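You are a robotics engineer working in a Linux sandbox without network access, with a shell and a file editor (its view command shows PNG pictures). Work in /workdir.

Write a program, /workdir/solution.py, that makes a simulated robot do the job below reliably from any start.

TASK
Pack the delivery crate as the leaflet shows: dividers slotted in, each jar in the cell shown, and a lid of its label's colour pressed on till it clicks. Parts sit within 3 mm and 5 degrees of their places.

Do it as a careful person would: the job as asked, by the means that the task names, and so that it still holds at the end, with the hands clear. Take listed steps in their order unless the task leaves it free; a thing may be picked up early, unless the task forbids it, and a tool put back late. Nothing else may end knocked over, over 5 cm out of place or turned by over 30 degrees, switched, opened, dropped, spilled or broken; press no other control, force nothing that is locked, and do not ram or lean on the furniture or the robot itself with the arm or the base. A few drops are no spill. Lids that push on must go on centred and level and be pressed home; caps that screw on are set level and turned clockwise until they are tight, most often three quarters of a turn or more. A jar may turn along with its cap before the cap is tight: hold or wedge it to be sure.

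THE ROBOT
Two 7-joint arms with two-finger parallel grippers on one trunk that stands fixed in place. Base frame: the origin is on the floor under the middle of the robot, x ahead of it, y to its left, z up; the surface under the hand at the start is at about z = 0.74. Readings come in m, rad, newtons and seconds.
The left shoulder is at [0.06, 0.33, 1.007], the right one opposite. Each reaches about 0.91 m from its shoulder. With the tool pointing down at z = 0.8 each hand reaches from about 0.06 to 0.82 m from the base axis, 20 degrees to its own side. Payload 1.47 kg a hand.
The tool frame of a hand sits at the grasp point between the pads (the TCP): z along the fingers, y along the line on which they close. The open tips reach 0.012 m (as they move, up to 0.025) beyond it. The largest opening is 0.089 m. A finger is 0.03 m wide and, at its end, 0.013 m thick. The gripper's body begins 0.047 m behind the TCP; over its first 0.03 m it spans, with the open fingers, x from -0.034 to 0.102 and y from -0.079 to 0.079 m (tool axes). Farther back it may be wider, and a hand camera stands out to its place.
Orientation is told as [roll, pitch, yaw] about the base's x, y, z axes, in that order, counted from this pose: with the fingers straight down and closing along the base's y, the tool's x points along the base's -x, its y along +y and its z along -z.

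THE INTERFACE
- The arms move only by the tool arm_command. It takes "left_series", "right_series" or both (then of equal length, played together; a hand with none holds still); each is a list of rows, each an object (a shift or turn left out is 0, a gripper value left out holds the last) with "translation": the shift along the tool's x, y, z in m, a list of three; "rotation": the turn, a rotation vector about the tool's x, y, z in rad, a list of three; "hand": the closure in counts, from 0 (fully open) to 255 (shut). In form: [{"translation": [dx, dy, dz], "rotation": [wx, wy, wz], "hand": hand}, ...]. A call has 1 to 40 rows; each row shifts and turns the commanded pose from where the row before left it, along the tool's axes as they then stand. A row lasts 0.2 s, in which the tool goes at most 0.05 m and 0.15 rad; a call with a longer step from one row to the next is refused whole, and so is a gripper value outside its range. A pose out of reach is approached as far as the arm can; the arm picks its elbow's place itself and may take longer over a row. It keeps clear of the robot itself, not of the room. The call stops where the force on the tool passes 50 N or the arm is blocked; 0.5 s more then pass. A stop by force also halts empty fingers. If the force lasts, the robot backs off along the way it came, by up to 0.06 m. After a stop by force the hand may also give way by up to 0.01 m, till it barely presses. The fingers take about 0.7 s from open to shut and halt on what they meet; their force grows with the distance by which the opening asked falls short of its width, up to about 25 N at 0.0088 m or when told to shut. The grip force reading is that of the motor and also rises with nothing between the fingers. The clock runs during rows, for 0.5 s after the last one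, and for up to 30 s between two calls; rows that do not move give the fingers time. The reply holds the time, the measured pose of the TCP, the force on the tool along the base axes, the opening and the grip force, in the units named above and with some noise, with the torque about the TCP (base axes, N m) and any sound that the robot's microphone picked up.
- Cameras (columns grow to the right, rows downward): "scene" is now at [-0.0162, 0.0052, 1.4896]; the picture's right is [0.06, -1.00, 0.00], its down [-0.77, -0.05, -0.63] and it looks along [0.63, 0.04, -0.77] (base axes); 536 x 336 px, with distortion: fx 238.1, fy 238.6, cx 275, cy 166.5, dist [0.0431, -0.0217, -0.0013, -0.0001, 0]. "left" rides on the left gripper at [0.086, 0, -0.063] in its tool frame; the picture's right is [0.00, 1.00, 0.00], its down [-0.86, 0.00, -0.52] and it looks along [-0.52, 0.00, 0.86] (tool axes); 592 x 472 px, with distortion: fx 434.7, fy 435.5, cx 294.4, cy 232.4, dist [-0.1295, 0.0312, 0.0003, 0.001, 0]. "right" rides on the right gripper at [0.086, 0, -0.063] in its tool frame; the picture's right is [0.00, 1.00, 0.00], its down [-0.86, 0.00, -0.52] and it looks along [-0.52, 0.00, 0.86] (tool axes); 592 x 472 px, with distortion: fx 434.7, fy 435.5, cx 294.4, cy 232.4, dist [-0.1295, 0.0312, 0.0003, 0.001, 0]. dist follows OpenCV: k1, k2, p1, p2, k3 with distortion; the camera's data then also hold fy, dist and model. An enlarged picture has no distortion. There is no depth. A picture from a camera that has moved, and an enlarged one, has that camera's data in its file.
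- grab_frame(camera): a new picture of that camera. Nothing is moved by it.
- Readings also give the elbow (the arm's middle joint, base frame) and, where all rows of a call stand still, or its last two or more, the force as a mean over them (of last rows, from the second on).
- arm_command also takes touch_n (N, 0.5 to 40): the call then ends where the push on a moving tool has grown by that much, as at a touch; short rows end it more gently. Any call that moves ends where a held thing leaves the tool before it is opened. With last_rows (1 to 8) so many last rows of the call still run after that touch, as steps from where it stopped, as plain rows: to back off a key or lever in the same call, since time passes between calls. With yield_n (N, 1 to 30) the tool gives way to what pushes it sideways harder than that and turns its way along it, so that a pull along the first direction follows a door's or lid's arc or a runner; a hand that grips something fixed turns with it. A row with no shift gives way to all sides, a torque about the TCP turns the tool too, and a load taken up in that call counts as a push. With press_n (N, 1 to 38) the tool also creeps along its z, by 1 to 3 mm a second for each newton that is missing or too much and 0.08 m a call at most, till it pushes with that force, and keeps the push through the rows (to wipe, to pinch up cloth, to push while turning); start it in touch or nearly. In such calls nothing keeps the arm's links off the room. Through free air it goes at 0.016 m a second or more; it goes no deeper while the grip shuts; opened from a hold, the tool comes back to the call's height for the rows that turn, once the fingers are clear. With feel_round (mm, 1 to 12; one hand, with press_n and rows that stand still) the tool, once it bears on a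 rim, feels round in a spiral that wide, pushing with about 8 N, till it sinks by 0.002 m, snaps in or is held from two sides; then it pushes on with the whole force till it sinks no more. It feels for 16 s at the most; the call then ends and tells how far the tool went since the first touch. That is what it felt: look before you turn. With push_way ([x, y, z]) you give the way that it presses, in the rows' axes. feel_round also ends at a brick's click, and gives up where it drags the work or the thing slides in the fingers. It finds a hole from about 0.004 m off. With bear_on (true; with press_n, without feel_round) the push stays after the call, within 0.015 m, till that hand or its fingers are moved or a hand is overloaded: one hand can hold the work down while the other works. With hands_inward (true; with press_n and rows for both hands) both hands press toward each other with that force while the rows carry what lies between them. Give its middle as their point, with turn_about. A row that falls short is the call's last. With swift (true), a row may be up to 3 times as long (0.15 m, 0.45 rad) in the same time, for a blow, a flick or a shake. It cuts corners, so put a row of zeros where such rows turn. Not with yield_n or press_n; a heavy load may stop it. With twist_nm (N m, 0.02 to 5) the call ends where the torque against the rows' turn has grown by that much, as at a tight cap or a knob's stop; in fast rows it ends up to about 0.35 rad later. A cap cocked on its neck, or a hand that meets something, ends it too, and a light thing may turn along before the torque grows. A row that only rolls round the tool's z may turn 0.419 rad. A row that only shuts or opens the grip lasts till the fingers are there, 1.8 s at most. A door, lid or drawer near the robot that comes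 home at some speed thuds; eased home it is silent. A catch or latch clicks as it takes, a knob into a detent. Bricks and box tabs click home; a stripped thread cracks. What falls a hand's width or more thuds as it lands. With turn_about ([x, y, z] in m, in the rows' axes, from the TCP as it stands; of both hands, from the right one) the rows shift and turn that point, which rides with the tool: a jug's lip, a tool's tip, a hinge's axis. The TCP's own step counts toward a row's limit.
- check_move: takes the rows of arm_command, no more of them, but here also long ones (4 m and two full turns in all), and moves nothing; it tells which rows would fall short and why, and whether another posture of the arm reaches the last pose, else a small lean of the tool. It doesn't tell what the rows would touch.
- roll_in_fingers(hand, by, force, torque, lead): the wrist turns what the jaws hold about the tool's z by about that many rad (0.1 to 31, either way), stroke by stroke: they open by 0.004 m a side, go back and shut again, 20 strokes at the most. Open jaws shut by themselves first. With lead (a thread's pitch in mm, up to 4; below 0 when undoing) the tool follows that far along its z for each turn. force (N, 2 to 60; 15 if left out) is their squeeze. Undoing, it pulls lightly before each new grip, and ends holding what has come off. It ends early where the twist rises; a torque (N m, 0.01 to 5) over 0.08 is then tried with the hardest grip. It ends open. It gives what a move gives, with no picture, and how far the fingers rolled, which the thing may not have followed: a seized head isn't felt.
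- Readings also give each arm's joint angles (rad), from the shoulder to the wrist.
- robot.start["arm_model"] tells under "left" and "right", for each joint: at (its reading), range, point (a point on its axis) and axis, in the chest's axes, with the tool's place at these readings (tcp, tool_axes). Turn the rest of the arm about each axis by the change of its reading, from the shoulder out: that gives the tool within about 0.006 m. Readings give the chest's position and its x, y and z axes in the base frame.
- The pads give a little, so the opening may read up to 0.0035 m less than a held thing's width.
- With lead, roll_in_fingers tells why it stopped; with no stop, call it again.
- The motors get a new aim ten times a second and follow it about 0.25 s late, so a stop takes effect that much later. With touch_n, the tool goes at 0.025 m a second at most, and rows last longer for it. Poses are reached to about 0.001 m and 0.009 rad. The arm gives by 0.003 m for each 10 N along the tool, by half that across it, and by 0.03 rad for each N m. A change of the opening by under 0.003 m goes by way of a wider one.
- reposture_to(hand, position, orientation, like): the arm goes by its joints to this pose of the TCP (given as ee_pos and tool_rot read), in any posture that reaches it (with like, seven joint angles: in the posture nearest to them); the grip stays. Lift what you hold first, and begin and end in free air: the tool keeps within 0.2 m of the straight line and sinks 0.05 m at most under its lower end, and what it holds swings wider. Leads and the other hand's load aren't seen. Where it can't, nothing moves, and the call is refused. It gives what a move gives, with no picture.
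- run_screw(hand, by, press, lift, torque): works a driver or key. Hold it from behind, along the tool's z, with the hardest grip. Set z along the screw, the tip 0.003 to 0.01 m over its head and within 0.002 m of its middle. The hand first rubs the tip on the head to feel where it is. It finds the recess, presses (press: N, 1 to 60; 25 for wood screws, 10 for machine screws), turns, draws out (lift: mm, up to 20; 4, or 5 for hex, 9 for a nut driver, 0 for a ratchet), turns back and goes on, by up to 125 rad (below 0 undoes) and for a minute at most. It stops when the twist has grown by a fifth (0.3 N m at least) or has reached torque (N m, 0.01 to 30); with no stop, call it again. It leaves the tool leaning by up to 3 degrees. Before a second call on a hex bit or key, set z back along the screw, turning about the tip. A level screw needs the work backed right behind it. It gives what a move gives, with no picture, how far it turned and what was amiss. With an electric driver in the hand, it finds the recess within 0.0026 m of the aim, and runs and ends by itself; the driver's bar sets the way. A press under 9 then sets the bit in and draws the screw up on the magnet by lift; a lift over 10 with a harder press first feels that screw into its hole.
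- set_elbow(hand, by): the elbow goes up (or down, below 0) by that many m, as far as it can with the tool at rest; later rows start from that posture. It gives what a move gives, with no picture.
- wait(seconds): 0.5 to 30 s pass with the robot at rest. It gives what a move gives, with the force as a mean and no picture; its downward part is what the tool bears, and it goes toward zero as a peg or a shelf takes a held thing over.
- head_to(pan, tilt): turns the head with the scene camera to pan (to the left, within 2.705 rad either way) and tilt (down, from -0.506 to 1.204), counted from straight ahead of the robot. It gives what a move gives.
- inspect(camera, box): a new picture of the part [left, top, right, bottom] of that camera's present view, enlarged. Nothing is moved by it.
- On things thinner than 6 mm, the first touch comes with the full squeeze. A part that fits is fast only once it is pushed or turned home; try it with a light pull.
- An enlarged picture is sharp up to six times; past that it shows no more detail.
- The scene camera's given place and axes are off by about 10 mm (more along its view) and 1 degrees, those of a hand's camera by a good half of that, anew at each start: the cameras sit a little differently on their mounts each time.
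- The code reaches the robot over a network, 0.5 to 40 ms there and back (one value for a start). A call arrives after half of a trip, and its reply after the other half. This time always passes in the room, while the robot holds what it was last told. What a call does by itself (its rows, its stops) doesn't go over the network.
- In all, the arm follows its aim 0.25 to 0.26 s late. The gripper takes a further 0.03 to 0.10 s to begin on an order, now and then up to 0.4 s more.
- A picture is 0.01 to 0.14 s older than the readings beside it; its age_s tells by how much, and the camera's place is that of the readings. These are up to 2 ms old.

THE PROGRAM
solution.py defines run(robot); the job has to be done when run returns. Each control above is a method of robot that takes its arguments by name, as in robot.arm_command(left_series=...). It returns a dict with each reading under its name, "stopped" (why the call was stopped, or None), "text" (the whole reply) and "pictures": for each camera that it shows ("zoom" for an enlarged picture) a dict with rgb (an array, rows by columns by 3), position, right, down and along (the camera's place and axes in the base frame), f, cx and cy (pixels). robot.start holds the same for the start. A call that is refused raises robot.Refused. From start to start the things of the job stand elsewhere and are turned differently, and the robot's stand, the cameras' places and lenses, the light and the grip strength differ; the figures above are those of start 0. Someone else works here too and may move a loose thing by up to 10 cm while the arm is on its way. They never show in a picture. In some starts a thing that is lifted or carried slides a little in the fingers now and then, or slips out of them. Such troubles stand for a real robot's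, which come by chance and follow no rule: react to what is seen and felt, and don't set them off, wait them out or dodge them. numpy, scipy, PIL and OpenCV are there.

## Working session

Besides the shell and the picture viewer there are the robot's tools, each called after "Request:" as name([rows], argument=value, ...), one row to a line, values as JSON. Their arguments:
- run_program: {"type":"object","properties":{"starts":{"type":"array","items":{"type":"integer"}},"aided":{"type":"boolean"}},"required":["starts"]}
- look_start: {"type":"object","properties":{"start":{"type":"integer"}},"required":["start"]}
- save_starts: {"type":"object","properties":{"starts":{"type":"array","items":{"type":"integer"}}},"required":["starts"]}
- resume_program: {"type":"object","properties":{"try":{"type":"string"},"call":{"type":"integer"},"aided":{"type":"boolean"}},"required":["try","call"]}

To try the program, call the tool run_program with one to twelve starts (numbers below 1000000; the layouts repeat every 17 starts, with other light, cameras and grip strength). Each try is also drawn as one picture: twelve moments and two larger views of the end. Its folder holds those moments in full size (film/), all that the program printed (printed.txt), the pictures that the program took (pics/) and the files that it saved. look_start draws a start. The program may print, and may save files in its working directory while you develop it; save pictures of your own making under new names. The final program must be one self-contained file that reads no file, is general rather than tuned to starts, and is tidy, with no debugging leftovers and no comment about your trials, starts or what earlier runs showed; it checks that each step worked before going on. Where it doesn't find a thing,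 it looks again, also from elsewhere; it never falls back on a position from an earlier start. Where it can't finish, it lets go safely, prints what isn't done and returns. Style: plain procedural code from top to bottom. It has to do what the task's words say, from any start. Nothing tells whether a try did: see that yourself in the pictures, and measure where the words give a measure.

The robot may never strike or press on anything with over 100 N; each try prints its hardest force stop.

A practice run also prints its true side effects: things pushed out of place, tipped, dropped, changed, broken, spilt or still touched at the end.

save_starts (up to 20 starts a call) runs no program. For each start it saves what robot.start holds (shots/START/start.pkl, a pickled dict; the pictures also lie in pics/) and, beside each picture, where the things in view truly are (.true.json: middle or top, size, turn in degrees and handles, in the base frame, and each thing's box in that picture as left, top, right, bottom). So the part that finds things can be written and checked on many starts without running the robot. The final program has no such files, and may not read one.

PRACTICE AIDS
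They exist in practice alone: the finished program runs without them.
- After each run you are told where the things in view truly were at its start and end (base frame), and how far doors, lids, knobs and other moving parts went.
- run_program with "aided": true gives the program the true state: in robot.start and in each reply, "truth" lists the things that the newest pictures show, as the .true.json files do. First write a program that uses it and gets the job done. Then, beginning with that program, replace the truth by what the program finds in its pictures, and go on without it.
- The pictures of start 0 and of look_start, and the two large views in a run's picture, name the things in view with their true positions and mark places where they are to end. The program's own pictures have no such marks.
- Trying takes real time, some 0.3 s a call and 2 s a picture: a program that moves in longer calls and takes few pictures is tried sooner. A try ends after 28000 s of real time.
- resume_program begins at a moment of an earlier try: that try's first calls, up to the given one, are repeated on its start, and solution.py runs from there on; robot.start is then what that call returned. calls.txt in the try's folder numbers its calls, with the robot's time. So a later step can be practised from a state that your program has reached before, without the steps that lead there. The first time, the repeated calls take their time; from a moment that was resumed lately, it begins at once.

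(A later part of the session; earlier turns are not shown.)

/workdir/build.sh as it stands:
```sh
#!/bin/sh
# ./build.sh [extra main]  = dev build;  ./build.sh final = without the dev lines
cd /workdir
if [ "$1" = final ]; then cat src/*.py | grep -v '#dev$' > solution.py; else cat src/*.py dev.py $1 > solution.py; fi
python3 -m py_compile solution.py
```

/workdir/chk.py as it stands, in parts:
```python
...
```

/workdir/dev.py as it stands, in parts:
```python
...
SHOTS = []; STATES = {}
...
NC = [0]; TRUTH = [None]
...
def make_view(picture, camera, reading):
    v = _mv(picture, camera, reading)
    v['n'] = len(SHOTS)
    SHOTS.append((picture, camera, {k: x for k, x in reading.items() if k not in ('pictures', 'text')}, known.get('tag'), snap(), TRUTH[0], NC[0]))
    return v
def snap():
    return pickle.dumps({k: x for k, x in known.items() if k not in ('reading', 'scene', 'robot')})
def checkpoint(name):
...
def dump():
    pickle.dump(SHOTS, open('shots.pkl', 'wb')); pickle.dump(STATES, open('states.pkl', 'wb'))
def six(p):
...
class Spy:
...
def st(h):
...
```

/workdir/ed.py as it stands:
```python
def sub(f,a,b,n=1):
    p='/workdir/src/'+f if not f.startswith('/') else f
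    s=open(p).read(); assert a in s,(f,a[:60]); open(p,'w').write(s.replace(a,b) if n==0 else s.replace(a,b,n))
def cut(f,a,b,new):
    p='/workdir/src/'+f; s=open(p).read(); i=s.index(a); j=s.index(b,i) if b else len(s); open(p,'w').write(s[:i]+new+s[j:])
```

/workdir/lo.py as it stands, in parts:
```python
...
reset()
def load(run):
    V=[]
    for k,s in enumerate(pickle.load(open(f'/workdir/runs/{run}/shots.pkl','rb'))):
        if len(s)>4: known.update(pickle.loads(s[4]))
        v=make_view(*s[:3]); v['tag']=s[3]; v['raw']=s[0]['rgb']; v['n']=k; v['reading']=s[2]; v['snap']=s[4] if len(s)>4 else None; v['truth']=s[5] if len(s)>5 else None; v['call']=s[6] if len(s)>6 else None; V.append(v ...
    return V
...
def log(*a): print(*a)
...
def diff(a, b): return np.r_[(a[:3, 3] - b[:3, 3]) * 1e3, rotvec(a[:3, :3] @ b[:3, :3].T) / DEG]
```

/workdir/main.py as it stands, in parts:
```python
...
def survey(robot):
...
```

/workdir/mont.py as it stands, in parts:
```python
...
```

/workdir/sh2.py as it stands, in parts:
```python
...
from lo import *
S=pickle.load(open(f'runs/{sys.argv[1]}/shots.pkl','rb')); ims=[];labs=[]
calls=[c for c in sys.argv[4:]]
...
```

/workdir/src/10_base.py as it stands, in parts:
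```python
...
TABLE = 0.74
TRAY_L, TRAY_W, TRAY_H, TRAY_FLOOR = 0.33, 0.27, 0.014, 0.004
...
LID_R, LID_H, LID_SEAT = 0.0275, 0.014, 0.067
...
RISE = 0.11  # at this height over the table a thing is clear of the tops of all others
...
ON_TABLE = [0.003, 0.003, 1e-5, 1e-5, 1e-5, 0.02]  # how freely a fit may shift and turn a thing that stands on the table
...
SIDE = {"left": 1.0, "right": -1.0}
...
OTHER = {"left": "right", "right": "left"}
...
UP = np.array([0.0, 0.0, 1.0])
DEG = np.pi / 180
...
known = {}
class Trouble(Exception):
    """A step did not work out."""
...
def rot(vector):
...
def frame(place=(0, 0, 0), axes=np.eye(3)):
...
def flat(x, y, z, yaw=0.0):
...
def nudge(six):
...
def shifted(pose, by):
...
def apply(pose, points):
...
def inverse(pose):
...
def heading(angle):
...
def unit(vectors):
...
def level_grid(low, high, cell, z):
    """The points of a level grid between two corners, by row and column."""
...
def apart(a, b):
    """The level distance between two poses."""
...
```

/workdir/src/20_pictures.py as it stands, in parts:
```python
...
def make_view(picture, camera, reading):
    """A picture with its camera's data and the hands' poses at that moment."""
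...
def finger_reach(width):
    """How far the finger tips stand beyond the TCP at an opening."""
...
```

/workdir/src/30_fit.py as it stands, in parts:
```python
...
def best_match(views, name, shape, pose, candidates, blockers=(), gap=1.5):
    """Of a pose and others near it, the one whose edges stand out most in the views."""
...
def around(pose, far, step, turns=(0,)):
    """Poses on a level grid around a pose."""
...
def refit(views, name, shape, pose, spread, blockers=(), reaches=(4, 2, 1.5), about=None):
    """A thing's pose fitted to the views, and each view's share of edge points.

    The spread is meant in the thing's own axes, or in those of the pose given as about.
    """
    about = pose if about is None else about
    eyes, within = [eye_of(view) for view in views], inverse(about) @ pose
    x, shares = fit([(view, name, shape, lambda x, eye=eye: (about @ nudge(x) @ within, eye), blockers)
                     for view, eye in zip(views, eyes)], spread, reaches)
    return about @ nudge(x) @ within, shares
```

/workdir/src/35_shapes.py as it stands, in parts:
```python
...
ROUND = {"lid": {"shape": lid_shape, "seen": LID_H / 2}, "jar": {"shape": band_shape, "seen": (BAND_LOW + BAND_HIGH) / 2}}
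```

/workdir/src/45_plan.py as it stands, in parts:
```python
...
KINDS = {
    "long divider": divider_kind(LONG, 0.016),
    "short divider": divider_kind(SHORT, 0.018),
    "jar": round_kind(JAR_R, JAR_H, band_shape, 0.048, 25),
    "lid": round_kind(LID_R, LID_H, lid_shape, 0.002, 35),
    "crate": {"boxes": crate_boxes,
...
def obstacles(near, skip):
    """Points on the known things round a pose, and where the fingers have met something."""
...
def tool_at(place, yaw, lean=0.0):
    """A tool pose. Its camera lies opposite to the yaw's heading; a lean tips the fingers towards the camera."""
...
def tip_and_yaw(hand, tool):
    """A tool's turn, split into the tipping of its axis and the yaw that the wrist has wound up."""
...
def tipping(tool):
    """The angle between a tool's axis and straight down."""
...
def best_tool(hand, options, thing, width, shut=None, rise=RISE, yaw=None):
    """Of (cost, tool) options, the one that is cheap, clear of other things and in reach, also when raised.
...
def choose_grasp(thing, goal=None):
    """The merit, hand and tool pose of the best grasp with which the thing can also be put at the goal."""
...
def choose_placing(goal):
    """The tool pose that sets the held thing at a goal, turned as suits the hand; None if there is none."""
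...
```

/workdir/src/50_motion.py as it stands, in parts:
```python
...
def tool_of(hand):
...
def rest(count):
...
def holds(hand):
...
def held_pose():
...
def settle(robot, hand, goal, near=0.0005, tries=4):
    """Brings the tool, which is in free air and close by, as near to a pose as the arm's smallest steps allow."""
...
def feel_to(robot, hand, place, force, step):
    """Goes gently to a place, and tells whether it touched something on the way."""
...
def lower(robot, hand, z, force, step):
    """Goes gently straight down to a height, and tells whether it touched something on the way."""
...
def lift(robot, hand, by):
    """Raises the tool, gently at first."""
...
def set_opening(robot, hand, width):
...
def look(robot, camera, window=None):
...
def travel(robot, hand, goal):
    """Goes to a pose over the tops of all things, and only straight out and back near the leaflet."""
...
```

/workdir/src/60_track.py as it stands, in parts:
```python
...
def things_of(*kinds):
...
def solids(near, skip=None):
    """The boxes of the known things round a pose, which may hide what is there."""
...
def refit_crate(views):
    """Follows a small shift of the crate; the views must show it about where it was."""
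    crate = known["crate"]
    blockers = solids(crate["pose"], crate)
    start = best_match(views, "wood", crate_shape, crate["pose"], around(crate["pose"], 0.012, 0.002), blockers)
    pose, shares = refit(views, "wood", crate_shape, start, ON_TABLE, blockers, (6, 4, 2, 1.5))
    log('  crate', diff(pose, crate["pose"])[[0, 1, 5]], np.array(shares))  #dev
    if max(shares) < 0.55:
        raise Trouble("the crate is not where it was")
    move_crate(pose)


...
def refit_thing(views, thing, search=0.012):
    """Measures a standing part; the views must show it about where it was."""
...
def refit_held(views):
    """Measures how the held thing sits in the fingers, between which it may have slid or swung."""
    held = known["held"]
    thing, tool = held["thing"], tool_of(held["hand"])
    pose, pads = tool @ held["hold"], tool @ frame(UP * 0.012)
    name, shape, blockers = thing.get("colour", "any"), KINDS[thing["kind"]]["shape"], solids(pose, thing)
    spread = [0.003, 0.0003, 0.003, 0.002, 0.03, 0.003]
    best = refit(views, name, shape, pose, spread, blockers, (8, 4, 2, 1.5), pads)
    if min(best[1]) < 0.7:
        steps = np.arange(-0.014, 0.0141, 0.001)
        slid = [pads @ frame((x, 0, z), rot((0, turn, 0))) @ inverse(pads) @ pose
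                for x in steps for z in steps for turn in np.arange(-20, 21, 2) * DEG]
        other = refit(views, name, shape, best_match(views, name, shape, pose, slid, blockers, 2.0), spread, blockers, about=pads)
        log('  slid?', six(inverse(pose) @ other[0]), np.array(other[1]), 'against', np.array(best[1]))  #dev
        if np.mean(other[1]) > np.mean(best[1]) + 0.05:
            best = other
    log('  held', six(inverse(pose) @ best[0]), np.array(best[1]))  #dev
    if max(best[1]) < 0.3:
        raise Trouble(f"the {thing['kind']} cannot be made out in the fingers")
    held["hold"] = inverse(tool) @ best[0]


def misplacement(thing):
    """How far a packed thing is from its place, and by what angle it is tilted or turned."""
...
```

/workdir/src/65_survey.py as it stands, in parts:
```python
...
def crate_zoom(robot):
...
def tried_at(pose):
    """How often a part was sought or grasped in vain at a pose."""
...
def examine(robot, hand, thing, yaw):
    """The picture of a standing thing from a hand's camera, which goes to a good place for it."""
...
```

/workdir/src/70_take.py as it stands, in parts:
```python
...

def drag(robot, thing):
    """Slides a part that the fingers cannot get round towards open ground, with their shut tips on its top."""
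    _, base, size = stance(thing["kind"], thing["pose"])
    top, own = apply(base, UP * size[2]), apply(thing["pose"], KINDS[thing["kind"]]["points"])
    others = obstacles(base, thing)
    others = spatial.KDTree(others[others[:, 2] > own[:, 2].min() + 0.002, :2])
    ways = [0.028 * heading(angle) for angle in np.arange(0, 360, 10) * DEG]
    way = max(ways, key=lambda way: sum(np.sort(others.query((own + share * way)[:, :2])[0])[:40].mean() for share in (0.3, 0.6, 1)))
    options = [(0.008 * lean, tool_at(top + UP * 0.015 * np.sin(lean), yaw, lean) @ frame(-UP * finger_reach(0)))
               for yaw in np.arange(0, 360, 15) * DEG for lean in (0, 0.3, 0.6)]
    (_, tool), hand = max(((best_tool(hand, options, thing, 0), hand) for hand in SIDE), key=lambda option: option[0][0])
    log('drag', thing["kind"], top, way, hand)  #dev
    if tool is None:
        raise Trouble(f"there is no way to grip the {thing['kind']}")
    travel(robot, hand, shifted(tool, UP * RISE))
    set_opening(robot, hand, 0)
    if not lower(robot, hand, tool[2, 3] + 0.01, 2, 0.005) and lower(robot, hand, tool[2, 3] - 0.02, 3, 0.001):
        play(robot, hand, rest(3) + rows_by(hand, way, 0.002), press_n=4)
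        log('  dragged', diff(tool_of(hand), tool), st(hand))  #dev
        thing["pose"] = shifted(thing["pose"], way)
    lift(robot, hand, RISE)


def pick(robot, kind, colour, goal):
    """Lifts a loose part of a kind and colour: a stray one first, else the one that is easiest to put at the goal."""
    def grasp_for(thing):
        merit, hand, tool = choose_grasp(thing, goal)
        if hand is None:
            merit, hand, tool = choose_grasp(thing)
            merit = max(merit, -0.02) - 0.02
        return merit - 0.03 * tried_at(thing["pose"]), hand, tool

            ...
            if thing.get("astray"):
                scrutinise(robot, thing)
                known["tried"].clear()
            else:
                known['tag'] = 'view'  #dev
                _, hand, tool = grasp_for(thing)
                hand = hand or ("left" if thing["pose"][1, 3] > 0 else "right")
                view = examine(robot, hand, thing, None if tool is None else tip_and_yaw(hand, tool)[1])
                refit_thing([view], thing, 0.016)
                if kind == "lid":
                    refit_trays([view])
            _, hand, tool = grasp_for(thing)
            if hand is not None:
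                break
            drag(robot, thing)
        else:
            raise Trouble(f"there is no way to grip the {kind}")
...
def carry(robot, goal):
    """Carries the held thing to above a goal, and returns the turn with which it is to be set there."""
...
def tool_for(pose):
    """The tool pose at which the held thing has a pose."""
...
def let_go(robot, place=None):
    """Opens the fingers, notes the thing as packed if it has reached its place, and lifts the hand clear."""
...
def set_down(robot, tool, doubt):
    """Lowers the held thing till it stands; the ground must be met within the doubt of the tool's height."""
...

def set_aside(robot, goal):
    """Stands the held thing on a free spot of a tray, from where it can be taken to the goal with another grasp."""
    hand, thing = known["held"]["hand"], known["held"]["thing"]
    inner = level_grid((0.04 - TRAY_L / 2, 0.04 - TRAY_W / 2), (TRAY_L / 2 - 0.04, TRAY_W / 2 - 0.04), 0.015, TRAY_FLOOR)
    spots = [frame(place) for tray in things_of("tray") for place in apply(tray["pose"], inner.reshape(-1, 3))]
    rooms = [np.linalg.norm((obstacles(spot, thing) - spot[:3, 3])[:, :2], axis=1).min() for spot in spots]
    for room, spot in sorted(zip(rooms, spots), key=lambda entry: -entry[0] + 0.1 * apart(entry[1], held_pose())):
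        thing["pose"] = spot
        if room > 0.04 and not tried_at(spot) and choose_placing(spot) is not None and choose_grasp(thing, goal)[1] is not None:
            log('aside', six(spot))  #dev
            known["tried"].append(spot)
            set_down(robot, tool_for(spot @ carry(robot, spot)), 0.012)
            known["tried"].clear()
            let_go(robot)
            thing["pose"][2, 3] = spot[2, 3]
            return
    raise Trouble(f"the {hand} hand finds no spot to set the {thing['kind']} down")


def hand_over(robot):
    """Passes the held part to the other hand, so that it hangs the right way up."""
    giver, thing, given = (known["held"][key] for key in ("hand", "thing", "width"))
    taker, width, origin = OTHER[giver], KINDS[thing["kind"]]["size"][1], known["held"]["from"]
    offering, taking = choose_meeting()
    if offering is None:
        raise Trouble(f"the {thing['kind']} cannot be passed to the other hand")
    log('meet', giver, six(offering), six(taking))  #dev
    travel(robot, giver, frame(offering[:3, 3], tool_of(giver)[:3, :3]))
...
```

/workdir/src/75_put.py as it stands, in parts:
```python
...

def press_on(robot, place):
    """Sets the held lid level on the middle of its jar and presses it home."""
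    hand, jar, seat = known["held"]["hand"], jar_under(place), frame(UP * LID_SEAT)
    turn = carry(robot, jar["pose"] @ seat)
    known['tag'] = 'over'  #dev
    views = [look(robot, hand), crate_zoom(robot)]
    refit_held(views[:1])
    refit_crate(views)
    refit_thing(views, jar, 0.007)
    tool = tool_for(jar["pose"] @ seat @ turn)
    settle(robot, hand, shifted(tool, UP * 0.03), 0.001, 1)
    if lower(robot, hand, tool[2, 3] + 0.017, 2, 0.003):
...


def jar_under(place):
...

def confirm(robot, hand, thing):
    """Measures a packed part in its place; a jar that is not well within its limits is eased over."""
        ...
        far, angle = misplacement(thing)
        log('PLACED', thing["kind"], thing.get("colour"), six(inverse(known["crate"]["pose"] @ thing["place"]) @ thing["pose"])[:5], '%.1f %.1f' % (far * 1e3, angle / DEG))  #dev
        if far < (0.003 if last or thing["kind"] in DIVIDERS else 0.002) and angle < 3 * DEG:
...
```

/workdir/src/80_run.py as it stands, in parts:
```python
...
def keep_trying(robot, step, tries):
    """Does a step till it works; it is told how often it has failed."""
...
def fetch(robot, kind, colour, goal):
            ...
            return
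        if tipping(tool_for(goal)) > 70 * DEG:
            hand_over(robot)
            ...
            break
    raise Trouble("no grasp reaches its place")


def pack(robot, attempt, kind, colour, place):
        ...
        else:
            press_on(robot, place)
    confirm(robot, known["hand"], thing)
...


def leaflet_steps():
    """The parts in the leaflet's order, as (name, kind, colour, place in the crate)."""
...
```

```bash
cd /workdir && cat > tmp/e1.py <<'E'
from ed import *
# follow
sub('30_fit.py','''    return about @ nudge(x) @ within, shares
''','''    return about @ nudge(x) @ within, shares


def follow(views, name, shape, pose, spread, blockers, candidates, gap, about=None):
    """Fits a thing where it was, or at one of the candidate poses if more of its edges show there."""
    stayed = refit(views, name, shape, pose, spread, blockers, (3, 2, 1.5), about)
    start = best_match(views, name, shape, pose, candidates, blockers, gap)
    moved = refit(views, name, shape, start, spread, blockers, (2.5 * gap, 1.5 * gap, 2, 1.5), about)
    if np.mean(moved[1]) > np.mean(stayed[1]) + 0.04: log('   moved', diff(moved[0], stayed[0]), np.array(moved[1]), np.array(stayed[1]))  #dev
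    return moved if np.mean(moved[1]) > np.mean(stayed[1]) + 0.04 else stayed
''')
cut('60_track.py','''    blockers = solids(crate["pose"], crate)
    start = best_match''','''    log('  crate\'''','''    pose, shares = follow(views, "wood", crate_shape, crate["pose"], ON_TABLE, solids(crate["pose"], crate),
                          around(crate["pose"], 0.012, 0.002), 1.5)
''')
cut('60_track.py','''        pose = best_match(views, name, shape, pose, around(pose, search''','''    log('  thing\'''','''    else:
        spread, search = [0.002, 0.002, 0.0002, 0.003, 0.004 if packed else 0.001, 0.01], 0.003
    pose, shares = follow(views, name, shape, pose, spread, blockers, around(pose, search, search / 14), 1.2 if name == "glass" else 2.5)
''')
cut('60_track.py','''    spread = [0.003, 0.0003, 0.003, 0.002, 0.03, 0.003]''','''    log('  held\'''','''    steps = np.arange(-0.014, 0.0141, 0.001)
    slid = [pads @ frame((x, 0, z), rot((0, turn, 0))) @ inverse(pads) @ pose
            for x in steps for z in steps for turn in np.arange(-20, 21, 2) * DEG]
    best = follow(views, name, shape, pose, [0.003, 0.0003, 0.003, 0.002, 0.03, 0.003], blockers, slid, 2.0, pads)
''')
E
grep -n "def refit_held" -A22 src/60_track.py | head -5; python3 - <<'E'
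import time,numpy as np
exec(open('/workdir/lo.py').read())
t=time.time()
pads=np.eye(4);pose=np.eye(4)
steps = np.arange(-0.014, 0.0141, 0.001)
slid = [pads @ frame((x, 0, z), rot((0, turn, 0))) @ inverse(pads) @ pose for x in steps for z in steps for turn in np.arange(-20, 21, 2) * DEG]
print(len(slid),time.time()-t)
E
```

```text
87:def refit_held(views):
88-    """Measures how the held thing sits in the fingers, between which it may have slid or swung."""
89-    held = known["held"]
90-    thing, tool = held["thing"], tool_of(held["hand"])
91-    pose, pads = tool @ held["hold"], tool @ frame(UP * 0.012)
17661 0.7940828800201416
```

```bash
cd /workdir && cat >> tmp/e1.py <<'E'
cut('70_take.py','def drag(robot','def pick(','''def shove(robot, thing):
    """Pushes a part that the fingers cannot get round towards open ground, with the side of their shut tips."""
    own = apply(thing["pose"], KINDS[thing["kind"]]["points"])
    middle, low, top, far = own.mean(0), own[:, 2].min(), min(own[:, 2].max(), TABLE + 0.03), 0.025
    others = obstacles(thing["pose"], thing)
    others, options = spatial.KDTree(others[others[:, 2] > low + 0.002, :2]), []
    for angle in np.arange(0, 360, 15) * DEG:
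        way = heading(angle)
        gain = np.mean([np.sort(others.query((own + share * far * way)[:, :2])[0])[:40] for share in (0.3, 0.6, 1)])
        behind = middle - way * (((middle - own) @ way)[np.abs((own - middle) @ np.cross(UP, way)) < 0.018].max() + 0.021)
        for z, turn, lean in itertools.product((low + 0.003, top - 0.002), (0, np.pi), (0, 0.25, 0.5)):
            tool = tool_at((*behind[:2], z + 0.015 * np.sin(lean)), angle + turn, lean) @ frame(-UP * finger_reach(0))
            options.append((0.008 * lean - 2 * gain + 0.1 * (z - low), tool))
    (_, tool), hand = max(((best_tool(hand, options, None, 0), hand) for hand in SIDE), key=lambda option: option[0][0])
    if tool is None:
        raise Trouble(f"there is no way to grip the {thing['kind']}")
    tips = apply(tool, UP * finger_reach(0))
    way, tips_z = unit((middle - tips) * (1, 1, 0)), tips[2] - 0.015 * np.sin(tipping(tool))
    log('shove', thing["kind"], six(thing["pose"]), way, hand, tips * 1e3, tipping(tool) / DEG)  #dev
    travel(robot, hand, shifted(tool, UP * RISE))
    set_opening(robot, hand, 0)
    # The tips go as low as they can: to the ground, or to a rim that the part overtops.
    if lower(robot, hand, tool[2, 3] + 0.008, 2, 0.005) or lower(robot, hand, tool[2, 3] - tips_z + low + 0.002, 1.5, 0.0008):
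        log('  rests', diff(tool_of(hand), tool), st(hand))  #dev
        settle(robot, hand, shifted(tool_of(hand), UP * 0.0008), tries=1)
    log('  from', diff(tool_of(hand), tool), st(hand))  #dev
    start = tool_of(hand)
    feel_to(robot, hand, start[:3, 3] + way * (far + 0.006), 4, 0.002)
    log('  shoved', diff(tool_of(hand), tool), st(hand))  #dev
    thing["pose"] = shifted(thing["pose"], way * max(apart(tool_of(hand), start) - 0.006, 0))
    lift(robot, hand, RISE)


''')
sub('70_take.py','drag(robot, thing)','shove(robot, thing)')
sub('70_take.py','refit_thing([view], thing, 0.016)','refit_thing([view], thing, 0.024)')
cut('75_put.py','def press_on(','    settle(robot, hand, shifted(tool, UP * 0.03)','''def press_on(robot, place, again):
    """Sets the held lid level on the middle of its jar and presses it home."""
    hand, jar, seat = known["held"]["hand"], jar_under(place), frame(UP * LID_SEAT)
    if again:
        measure(robot, OTHER[hand], jar)
    turn = carry(robot, jar["pose"] @ seat)
    known['tag'] = 'over'  #dev
    views = [look(robot, hand), crate_zoom(robot)]
    refit_held(views[:1])
    refit_crate(views)
    tool = tool_for(jar["pose"] @ seat @ turn)
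''')
cut('75_put.py','def confirm(','        log(\'PLACED','''def measure(robot, hand, thing):
    """Measures a packed part and the crate with an empty hand's camera and the scene camera."""
    known['tag'] = 'after'  #dev
    views = [examine(robot, hand, thing, tip_and_yaw(hand, tool_of(hand))[1]), crate_zoom(robot)]
    refit_crate(views)
    refit_thing(views, thing)


def confirm(robot, hand, thing):
    """Measures a packed part in its place; a jar that is not well within its limits is eased over."""
    for last in (False, False, True):
        measure(robot, hand, thing)
        far, angle = misplacement(thing)
''')
sub('80_run.py','press_on(robot, place)','press_on(robot, place, attempt > 0)')
E
python3 tmp/e1.py 2>&1 || (cp tmp/e1.py e1.py && python3 e1.py; rm e1.py); sed -n 55,100p src/60_track.py
```

```text
def refit_trays(views):
    """Measures the trays' rims more finely where the views show enough of them."""
    for tray in things_of("tray"):
        pose, shares = refit(views, "glass", tray_shape, tray["pose"], ON_TABLE, solids(None), (8, 4, 2, 1.5))
        if max(shares) > 0.5:
            log('  tray', diff(pose, tray["pose"])[[0, 1, 5]], np.array(shares))  #dev
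            tray["pose"] = pose


def refit_thing(views, thing, search=0.012):
    """Measures a standing part; the views must show it about where it was."""
    kind, pose, packed = thing["kind"], thing["pose"], "place" in thing
    name, shape, blockers = thing.get("colour", "any"), KINDS[kind]["shape"], solids(pose, thing)
    if kind in ROUND:
        if packed and kind == "jar":
            # In the crate's shade the shiny label loses its colour.
            name, shape = "glass", jar_shape
        tilt = 0.05 if kind == "lid" and not packed else 1e-4
        spread = [0.004, 0.004, 1e-4 if packed else 0.002, tilt, tilt, 1e-4]
    else:
        spread, search = [0.002, 0.002, 0.0002, 0.003, 0.004 if packed else 0.001, 0.01], 0.003
    pose, shares = follow(views, name, shape, pose, spread, blockers, around(pose, search, search / 14), 1.2 if name == "glass" else 2.5)
    log('  thing', kind, diff(pose, thing["pose"]), np.array(shares), 'z %.1f' % (pose[2, 3] * 1e3))  #dev
    if max(shares) < (0.3 if kind == "jar" else 0.5 if kind == "lid" or views[0]["camera"] in SIDE else 0.72):
        raise Trouble(f"the {kind} is not where it was")
    thing["pose"] = pose


def refit_held(views):
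    """Measures how the held thing sits in the fingers, between which it may have slid or swung."""
    held = known["held"]
    thing, tool = held["thing"], tool_of(held["hand"])
    pose, pads = tool @ held["hold"], tool @ frame(UP * 0.012)
    name, shape, blockers = thing.get("colour", "any"), KINDS[thing["kind"]]["shape"], solids(pose, thing)
    steps = np.arange(-0.014, 0.0141, 0.001)
    slid = [pads @ frame((x, 0, z), rot((0, turn, 0))) @ inverse(pads) @ pose
            for x in steps for z in steps for turn in np.arange(-20, 21, 2) * DEG]
    best = follow(views, name, shape, pose, [0.003, 0.0003, 0.003, 0.002, 0.03, 0.003], blockers, slid, 2.0, pads)
    log('  held', six(inverse(pose) @ best[0]), np.array(best[1]))  #dev
    if max(best[1]) < 0.3:
        raise Trouble(f"the {thing['kind']} cannot be made out in the fingers")
    held["hold"] = inverse(tool) @ best[0]
```

```bash
cd /workdir && grep -c "def follow" src/30_fit.py; python3 t37.py 2>&1 | cut -c1-220
```

```text
1
short divider lying left [592.28 249.1  764.9 ] 0.2s
   left [516.19  15.49 999.34] z [-0.65 -0.71 -0.27] x [-0.39 -0.    0.92] tip 74 yaw 31 [-0.33  0.88  0.83  1.36  0.59  1.63 -2.27] err 0.0000 margin 0.78 elbow [0.31 0.37 1.17]
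   right [547.06 -15.56 925.53] z [-0.65  0.71 -0.27] x [-0.39 -0.    0.92] tip 74 yaw -31 [-0.1   1.    0.51  1.16  0.7   1.72 -2.41] err 0.0003 margin 0.64 elbow [ 0.33 -0.33  1.13]
short divider lying right [ 556.93 -328.2   764.9 ] 0.1s
   right [505.03 -21.26 994.86] z [-0.61  0.71 -0.36] x [ 0.6   0.12 -0.79] tip 69 yaw -197 [-0.22  0.68  0.59  1.48  0.73  1.63  0.48] err 0.0001 margin 1.14 elbow [ 0.28 -0.35  1.21]
   left [554.96  21.45 932.71] z [-0.61 -0.71 -0.36] x [-0.5   0.    0.86] tip 69 yaw 27 [-0.11  0.93  0.49  1.2   0.67  1.66 -2.5 ] err 0.0003 margin 0.56 elbow [0.32 0.33 1.15]
long divider lying left [489.5  256.17 764.9 ] 0.4s
   left [401.98  15.49 949.78] z [ 0.09 -0.71 -0.7 ] x [0.99 0.   0.13] tip 46 yaw 177 [-0.32 -0.33  0.83  2.5   1.37  0.85 -0.49] err 0.0002 margin 0.66 elbow [0.01 0.27 1.3 ]
   right [518.12 -14.14 964.02] z [ 0.09  0.71 -0.7 ] x [ 0.99 -0.    0.13] tip 46 yaw -177 [-0.37  0.12  0.82  2.15  0.98  0.69 -0.35] err 0.0002 margin 0.76 elbow [ 0.14 -0.32  1.29]
short divider upside down left [574.61 260.45 783.  ] 0.3s
   left [555.69  22.   980.59] z [ 0. -1. -0.] x [ 0.76 -0.    0.65] tip 90 yaw 139 [-0.49  0.55  0.73  2.01  1.46  1.2  -1.58] err 0.0000 margin 1.14 elbow [0.24 0.39 1.24]
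   right [494.94 -22.   928.52] z [ 0.  1. -0.] x [0.76 0.   0.65] tip 90 yaw -139 [-0.22  0.45  0.41  2.21  1.62  1.35 -1.78] err 0.0001 margin 0.71 elbow [ 0.23 -0.35  1.25]
jar lying left [619.35 287.57 768.3 ] 0.7s
   left [521.29  12.94 940.4 ] z [ 0.09 -0.71 -0.7 ] x [-0.09 -0.71  0.7 ] tip 46 yaw 87 [-0.72  0.34  1.24  2.18  0.74  0.5  -1.8 ] err 0.0003 margin 0.98 elbow [0.18 0.37 1.28]
   right [517.07 -21.99 971.8 ] z [ 0.09  0.71 -0.7 ] x [ 0.09 -0.71 -0.7 ] tip 46 yaw -267 [-0.72  0.14  1.16  2.16  0.92  0.69  1.26] err 0.0003 margin 0.78 elbow [ 0.14 -0.33  1.29]
jar lying right [ 620.91 -290.43  768.3 ] 0.7s
   right [521.24 -12.94 940.39] z [ 0.09  0.71 -0.7 ] x [-0.09  0.71  0.7 ] tip 45 yaw -87 [-0.76  0.38  1.28  2.19  0.67  0.48 -1.76] err 0.0002 margin 0.97 elbow [ 0.18 -0.38  1.27]
   left [517.19  21.99 971.81] z [ 0.09 -0.71 -0.7 ] x [ 0.09  0.71 -0.7 ] tip 45 yaw 267 [-0.71  0.14  1.16  2.16  0.91  0.69  1.27] err 0.0003 margin 0.78 elbow [0.14 0.33 1.29]
jar upside down left [600.  300.  810.1] 3.9s
   left [520.   31.1 950. ] z [-0. -1. -0.] x [0.76 0.   0.65] tip 90 yaw 139 [-0.67  0.61  0.9   2.14  1.41  1.11 -1.68] err 0.0001 margin 1.02 elbow [0.24 0.42 1.23]
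   right [520.  -31.1 950. ] z [-0.  1. -0.] x [0.67 0.   0.74] tip 90 yaw -132 [-0.23  0.44  0.39  2.14  1.58  1.36 -1.83] err 0.0001 margin 0.78 elbow [ 0.23 -0.35  1.25]
lid upside down right [ 600.  -300.   763.5] 1.6s
   right [519.24 -16.25 952.76] z [ 0.05  0.98 -0.17] x [0.92 0.02 0.39] tip 80 yaw -160 [-0.66  0.48  0.97  2.18  1.45  0.95 -1.29] err 0.0001 margin 0.98 elbow [ 0.21 -0.39  1.25]
   left [521.1   19.91 945.98] z [ 0.05 -0.98 -0.17] x [ 0.26  0.17 -0.95] tip 80 yaw 257 [-0.41  0.39  0.66  2.17  1.53  1.09  0.39] err 0.0001 margin 0.75 elbow [0.21 0.36 1.26]
lid lying right [ 605.89 -303.78  768.  ] 0.5s
  NO MEETING
```

```bash
cd /workdir && cat > tmp/e2.py <<'E'
from ed import *
cut('70_take.py','def set_aside(','def hand_over(','''def free_spot(goal):
    """A spot on a tray where the held thing can be stood, and taken from to the goal with another grasp; or None."""
    thing = known["held"]["thing"]
    inner = level_grid((0.04 - TRAY_L / 2, 0.04 - TRAY_W / 2), (TRAY_L / 2 - 0.04, TRAY_W / 2 - 0.04), 0.015, TRAY_FLOOR)
    spots = [frame(place) for tray in things_of("tray") for place in apply(tray["pose"], inner.reshape(-1, 3))]
    rooms = [np.linalg.norm((obstacles(spot, thing) - spot[:3, 3])[:, :2], axis=1).min() for spot in spots]
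    for room, spot in sorted(zip(rooms, spots), key=lambda entry: -entry[0] + 0.1 * apart(entry[1], held_pose())):
        thing["pose"] = spot
        if room > 0.04 and not tried_at(spot) and choose_placing(spot) is not None and choose_grasp(thing, goal)[1] is not None:
            return spot
    return None


def set_aside(robot, spot):
    """Stands the held thing on a spot of a tray."""
    log('aside', six(spot))  #dev
    thing = known["held"]["thing"]
    known["tried"].append(spot)
    set_down(robot, tool_for(spot @ carry(robot, spot)), 0.012)
    known["tried"].clear()
    let_go(robot)
    thing["pose"][2, 3] = spot[2, 3]


''')
cut('80_run.py','        if tipping(tool_for(goal)) > 70','    raise Trouble("no grasp reaches','''        spot = free_spot(goal) if kind in ROUND else None
        if spot is None:
            hand_over(robot)
        else:
            set_aside(robot, spot)
''')
s=open('/workdir/dev.py').read()
s=s.replace("SHOTS.append((picture, camera,","SHOTS.append((dict(picture, rgb=cv2.imencode('.png', picture['rgb'])[1].tobytes()), camera,")
s=s.replace("    v['n'] = len(SHOTS)\n","")
s=s.replace("    return v\n","    if len(SHOTS) >= 30: dump()\n    return v\n",1)
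s=s.replace("pickle.dump(SHOTS, open('shots.pkl', 'wb')); pickle","pickle.dump(SHOTS, open('shots_%04d.pkl' % NC[0], 'ab')); SHOTS.clear(); pickle")
open('/workdir/dev.py','w').write(s)
s=open('/workdir/lo.py').read()
s=s.replace("def load(run):","""def shots(run,lo=0,hi=10**9):
    S=[]
    for f in sorted(glob.glob(f'/workdir/runs/{run}/shots_*.pkl')):
        if int(f[-8:-4])<lo: continue
        fh=open(f,'rb')
        while fh.peek(1):
            for s in pickle.load(fh):
                if lo<=s[6]<=hi: s[0]['rgb']=cv2.imdecode(np.frombuffer(s[0]['rgb'],np.uint8),1); S.append(s)
        if int(f[-8:-4])>hi: break
    return S
def load(run,lo=0,hi=10**9):""").replace("pickle.load(open(f'/workdir/runs/{run}/shots.pkl','rb'))","shots(run,lo,hi)")
open('/workdir/lo.py','w').write(s)
s=open('/workdir/sh2.py').read()
s=s.replace("S=pickle.load(open(f'runs/{sys.argv[1]}/shots.pkl','rb'))","import re; N=[int(n) for c in sys.argv[4:] for n in re.findall(r'\\d+',c)]; S=shots(sys.argv[1],min(N),max(N))")
open('/workdir/sh2.py','w').write(s)
E
python3 tmp/e2.py; cat dev.py | head -22; python3 - <<'E'
import json
for k in range(17):
    T=json.load(open(f'/workdir/shots/{k}/pics/000_scene.true.json'))['things']
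    print(k,[t['middle'] for t in T if 'crate' in t['name']])
E
```

```text
import pickle, time, base64
SHOTS = []; STATES = {}
LOG = open('log.txt', 'w')
NC = [0]; TRUTH = [None]
def log(*a):
    print('%6.1f #%d' % (known['reading']['clock'], NC[0]), *a, file=LOG, flush=True)
np.set_printoptions(precision=2, suppress=True, linewidth=200)
_mv = make_view
def make_view(picture, camera, reading):
    v = _mv(picture, camera, reading)
    SHOTS.append((dict(picture, rgb=cv2.imencode('.png', picture['rgb'])[1].tobytes()), camera, {k: x for k, x in reading.items() if k not in ('pictures', 'text')}, known.get('tag'), snap(), TRUTH[0], NC[0]))
    if len(SHOTS) >= 30: dump()
    return v
def snap():
    return pickle.dumps({k: x for k, x in known.items() if k not in ('reading', 'scene', 'robot')})
def checkpoint(name):
    STATES[NC[0]] = (name, snap())
def dump():
    pickle.dump(SHOTS, open('shots_%04d.pkl' % NC[0], 'ab')); SHOTS.clear(); pickle.dump(STATES, open('states.pkl', 'wb'))
def six(p):
    return np.r_[p[:3, 3] * 1e3, rotvec(p[:3, :3]) / DEG]
def diff(a, b):Traceback (most recent call last):
  File "<stdin>", line 4, in <module>
KeyError: 'middle'
```

```bash
cd /workdir && python3 - <<'E'
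import json
T=json.load(open(f'/workdir/shots/0/pics/000_scene.true.json'))['things']; print(T[0]); print([t['name'] for t in T])
for k in range(17):
    T=json.load(open(f'/workdir/shots/{k}/pics/000_scene.true.json'))['things']
    print(k,[[t[x] for x in t if x.startswith('mid') or x=='position'] for t in T if 'crate' in t['name']],end='; ')
E
```

```text
{'name': 'delivery crate', 'centre': [0.499, -0.06, 0.759], 'size': [0.292, 0.152, 0.038], 'yaw': -90.0, 'tilt': 0, 'foot_top_z': [0.74, 0.778], 'box': [257, 168, 340, 211]}
['delivery crate', 'long divider', 'short divider', 'short divider', 'short divider', 'yellow label jar', 'red label jar', 'green label jar', 'blue label jar', 'green label jar', 'yellow label jar', 'blue label jar', 'red label jar', 'yellow jar lid', 'red jar lid', 'green jar lid']
0 [[]]; 1 [[]]; 2 [[]]; 3 [[]]; 4 [[]]; 5 [[]]; 6 [[]]; 7 [[]]; 8 [[]]; 9 [[]]; 10 [[]]; 11 [[]]; 12 [[]]; 13 [[]]; 14 [[]]; 15 [[]]; 16 [[]]; 
```

```bash
cd /workdir && python3 - <<'E'
import json
L=[]
for k in range(17):
    T=json.load(open(f'/workdir/shots/{k}/pics/000_scene.true.json'))['things']
    c=[t for t in T if 'crate' in t['name']][0]; j=[t for t in T if t['name']=='long divider'][0]
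    L.append(c['centre'][:2]+j['centre'][:2])
print(L)
open('tmp/layouts.txt','w').write(repr(L))
E
cat > main_drop.py <<'E'


# ---- dev experiments: short job, with deliberate drops
import os
LAYOUTS = LAYOUT_TABLE
ARM = {'at': None}
_play = play
def play(robot, hand, rows, **options):
    if ARM['at'] is not None and holds(hand) and not options and len(rows) > 5 and held_pose()[2, 3] > TABLE + 0.09 and 'translation' in rows[0]:
        n = len([r for r in rows if r]); k = max(1, min(int(ARM['at'] * n), 30)); ARM['at'] = None
        rows = [dict(r) for r in rows[:k]]; rows[-1]['hand'] = 40
        robot.arm_command(**{hand + '_series': rows + rest(2)})
        log('DROP at row', k, 'of', n)
        return _play(robot, hand, [{'hand': 255}] + rest(2))
    return _play(robot, hand, rows, **options)

def run(robot):
    robot = Spy(robot)
    crate = {"kind": "crate", "pose": np.eye(4)}
    known.update(reading=robot.start, heard="", held=None, hand="right", crate=crate, things=[crate], tried=[], felt=[],
                 offset={hand: np.zeros(6) for hand in SIDE}, mount={camera: np.zeros(6) for camera in ("left", "right", "scene")})
    for camera in known["mount"]:
        known["scene"] = make_view(robot.start["pictures"][camera], camera, robot.start)
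    T = robot.start['truth']; T = T['things'] if isinstance(T, dict) else T
    key = [t for t in T if 'crate' in t['name']][0]['centre'][:2] + [t for t in T if t['name'] == 'long divider'][0]['centre'][:2]
    layout = int(np.argmin(np.linalg.norm(np.array(LAYOUTS) - key, axis=1)))
    rng = np.random.default_rng(layout + SEED)
    log('layout', layout, os.getcwd())
    try:
        keep_trying(robot, withdraw, 2)
        for step in (measure_crate, read_leaflet, find_dividers, survey):
            keep_trying(robot, step, 5)
        steps = leaflet_steps()
        for job in SCENARIO[layout].split():
            log('JOB', job)
            if job == 'corner':
                goal = known['crate']['pose'] @ steps[8][3]
                worst = min(things_of('lid'), key=lambda t: choose_grasp(t)[0])
                log('worst', worst['colour'], six(worst['pose']), choose_grasp(worst)[0])
                known['tried'] = [t['pose'] for t in things_of('lid') if t is not worst] * 30
                def step(robot, attempt):
                    if attempt: survey(robot, attempt - 1)
                    pick(robot, 'lid', worst['colour'], goal)
                keep_trying(robot, step, 3)
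                known['tried'] = []
                set_aside(robot, free_spot(goal))
                continue
            k = int(job.rstrip('d')); _, kind, colour, place = steps[k]
            ARM['at'] = rng.uniform(0.05, 0.8) if job.endswith('d') else None
            checkpoint(k)
            keep_trying(robot, functools.partial(pack, kind=kind, colour=colour, place=place), 4)
        print('done')
    except Trouble as trouble:
        print(f"Stopped because {trouble}.")
    finally:
        dump()
    keep_trying(robot, withdraw, 3)
E
cat > mk.sh <<'E'
#!/bin/sh
# ./mk.sh "{layout: jobs}" seed
cd /workdir; sed "s/LAYOUT_TABLE/$(cat tmp/layouts.txt)/" main_drop.py > tmp/main.py; echo "SCENARIO = $1; SEED = $2" >> tmp/main.py; ./build.sh tmp/main.py
E
chmod +x mk.sh
cat > t38.py <<'E'
exec(open("lo.py").read())
class R: pass
known.update(reading=None,felt=[],held=None)
def travel(robot,hand,goal): print(hand,six(goal),tipping(goal)/DEG,tip_and_yaw(hand,goal)[1]/DEG); raise Trouble()
crate={'kind':'crate','pose':flat(.5,0,TABLE,-np.pi/2)}
tray={'kind':'tray','pose':flat(.608,-.365,TABLE)}
for x,y in((.48,-.46),(.736,-.46),(.736,-.27),(.48,-.27)):
    t={'kind':'lid','colour':'blue','pose':flat(x,y,.744)}; known['things']=[crate,tray,t]
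    t0=time.time(); print(choose_grasp(t)[:2])
    try: shove(None,t)
    except Trouble as e: print(e,time.time()-t0)
E
python3 t38.py; ./build.sh; python3 chk.py | grep -E "UNDEF|^unused \["
```

```text
[[0.499, -0.06, 0.646, -0.05], [0.52, -0.05, 0.638, -0.045], [0.509, -0.009, 0.64, 0.012], [0.505, 0.039, 0.646, 0.05], [0.52, -0.05, 0.637, -0.04], [0.467, 0.04, 0.587, 0.051], [0.52, 0.05, 0.643, 0.057], [0.525, 0.043, 0.646, 0.05], [0.47, 0.0, 0.593, 0.008], [0.518, -0.059, 0.646, -0.05], [0.457, -0.103, 0.596, -0.1], [0.484, 0.035, 0.596, 0.05], [0.513, -0.054, 0.644, -0.045], [0.448, -0.062, 0.6, -0.044], [0.499, 0.017, 0.638, 0.007], [0.494, -0.056, 0.646, -0.05], [0.453, -0.001, 0.596, 0.0]]
(-inf, None)
shove lid [ 480. -460.  744.    0.    0.    0.] [ 0.71  0.71 -0.  ] right [ 446.13 -494.71  759.71] 14.32394487827058
right [ 441.75 -499.09  893.93 -160.17  -66.34  -20.13] 14.32394487827058 -135.00000000000003
 1.348301649093628
(-inf, None)
shove lid [ 736. -460.  744.    0.    0.    0.] [-0.71  0.71 -0.  ] right [ 770.71 -493.87  759.71] 14.32394487827058
right [ 766.34 -489.5   893.93  160.17  -66.34   20.13] 14.32394487827058 -225.00000000000003
 1.1804172992706299
(-inf, None)
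shove lid [ 736. -270.  744.    0.    0.    0.] [-0.71 -0.71 -0.  ] right [ 770.71 -236.13  759.71] 14.32394487827058
right [ 766.34 -240.5   893.93 -160.17  -66.34  -20.13] 14.32394487827058 -135.00000000000003
 1.3377292156219482
(-inf, None)
shove lid [ 480. -270.  744.    0.    0.    0.] [ 0.71 -0.71 -0.  ] right [ 446.13 -235.29  759.71] 14.323944878270606
right [ 441.75 -230.91  893.93  160.17  -66.34   20.13] 14.323944878270606 -225.00000000000003
 1.74922513961792
unused ['base64', 'rim_points', 'run', 'time']
```

```bash
cd /workdir && python3 - <<'E'
from ed import *
sub('70_take.py','for z, turn, lean in itertools.product((low + 0.003, top - 0.002), (0, np.pi), (0, 0.25, 0.5)):','for z, (turn, lean) in itertools.product((low + 0.003, top - 0.002), ((np.pi, 0), (0, 0), (0, 0.25), (0, 0.5))):')
sub('70_take.py','options.append((0.008 * lean - 2 * gain','options.append((0.02 * lean - 2 * gain')
E
python3 t38.py; cat > tmp/sc.txt <<'E'
{0:'corner 0d 1d',9:'corner 0 1d',11:'corner 4d 8d',12:'corner 4d 8d',15:'corner 0d',14:'corner 4d 8d',1:'4 5 6 7',2:'4 5 6 7',3:'0 1d 2d',5:'0d 1d',6:'4d 8d 5d',8:'4d 11d 7d'}
E
python3 - <<'E'
import re
print(open('/workdir/src/80_run.py').read().split('def leaflet_steps')[1][:900])
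E
```

```text
(-inf, None)
shove lid [ 480. -460.  744.    0.    0.    0.] [ 0.71  0.71 -0.  ] right [ 446.13 -494.71  756.  ] 0.0
right [ 446.13 -494.71  891.    166.3    68.88    0.  ] 0.0 -135.0
 0.9891357421875
(-inf, None)
shove lid [ 736. -460.  744.    0.    0.    0.] [-0.71  0.71 -0.  ] right [ 770.71 -493.87  759.71] 14.32394487827058
right [ 766.34 -489.5   893.93  160.17  -66.34   20.13] 14.32394487827058 -225.00000000000003
 0.9452712535858154
(-inf, None)
shove lid [ 736. -270.  744.    0.    0.    0.] [-0.71 -0.71 -0.  ] right [ 770.71 -236.13  759.71] 14.32394487827058
right [ 766.34 -240.5   893.93 -160.17  -66.34  -20.13] 14.32394487827058 -135.00000000000003
 1.1445651054382324
(-inf, None)
shove lid [ 480. -270.  744.    0.    0.    0.] [ 0.71 -0.71 -0.  ] right [ 446.13 -235.29  756.  ] 8.537736462515939e-07
right [ 446.13 -235.29  891.    166.3   -68.88    0.  ] 8.537736462515939e-07 -225.00000000000003
 1.6350035667419434
():
    """The parts in the leaflet's order, as (name, kind, colour, place in the crate)."""
    steps = [("the long divider", "long divider", None, flat(0, 0, CRATE_FLOOR))]
    steps += [(f"short divider {k + 1}", "short divider", None, flat((k - 1) * PITCH, 0, CRATE_FLOOR, np.pi / 2)) for k in range(3)]
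    for row, name in enumerate(("back", "front")):
        cells = [(known["plan"][4 * row + k], flat((k - 1.5) * PITCH, (0.5 - row) * PITCH, CRATE_FLOOR)) for k in range(4)]
        # Each hand begins with the cell farthest from it: the jars come from the left, the lids from the right.
        cells.sort(key=lambda cell: (known["crate"]["pose"] @ cell[1])[1, 3])
        steps += [(f"the {name} row's {colour} jar", "jar", colour, place) for colour, place in cells]
        steps += [(f"the {name} row's {colour} lid", "lid", colour, shifted(place, UP * LID_SEAT)) for colour, place in cel
```

```bash
cd /workdir && python3 - <<'E'
s=open('main_drop.py').read()
s=s.replace("            k = int(job.rstrip","""            if job == 'far':
                goal = known['crate']['pose'] @ steps[4][3]
                worst = min(things_of('jar'), key=lambda t: choose_grasp(t, goal)[0])
                log('worst', worst['colour'], six(worst['pose']))
                known['tried'] = [t['pose'] for t in things_of('jar') if t is not worst] * 30
                job = str([k for k, s in enumerate(steps) if s[1] == 'jar' and s[2] == worst['colour']][0])
            k = int(job.rstrip""")
open('main_drop.py','w').write(s)
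E
./mk.sh "{0:'corner 0 1d',9:'corner 0 2d',11:'corner 4d',12:'corner 4d',15:'corner 0d',14:'corner 4 11d',1:'far corner 7d',2:'far corner 7d',3:'0 1d',5:'0d 3d',6:'4d 11d',8:'4 11d 7d'}" 0
```

```text
(no output)
```

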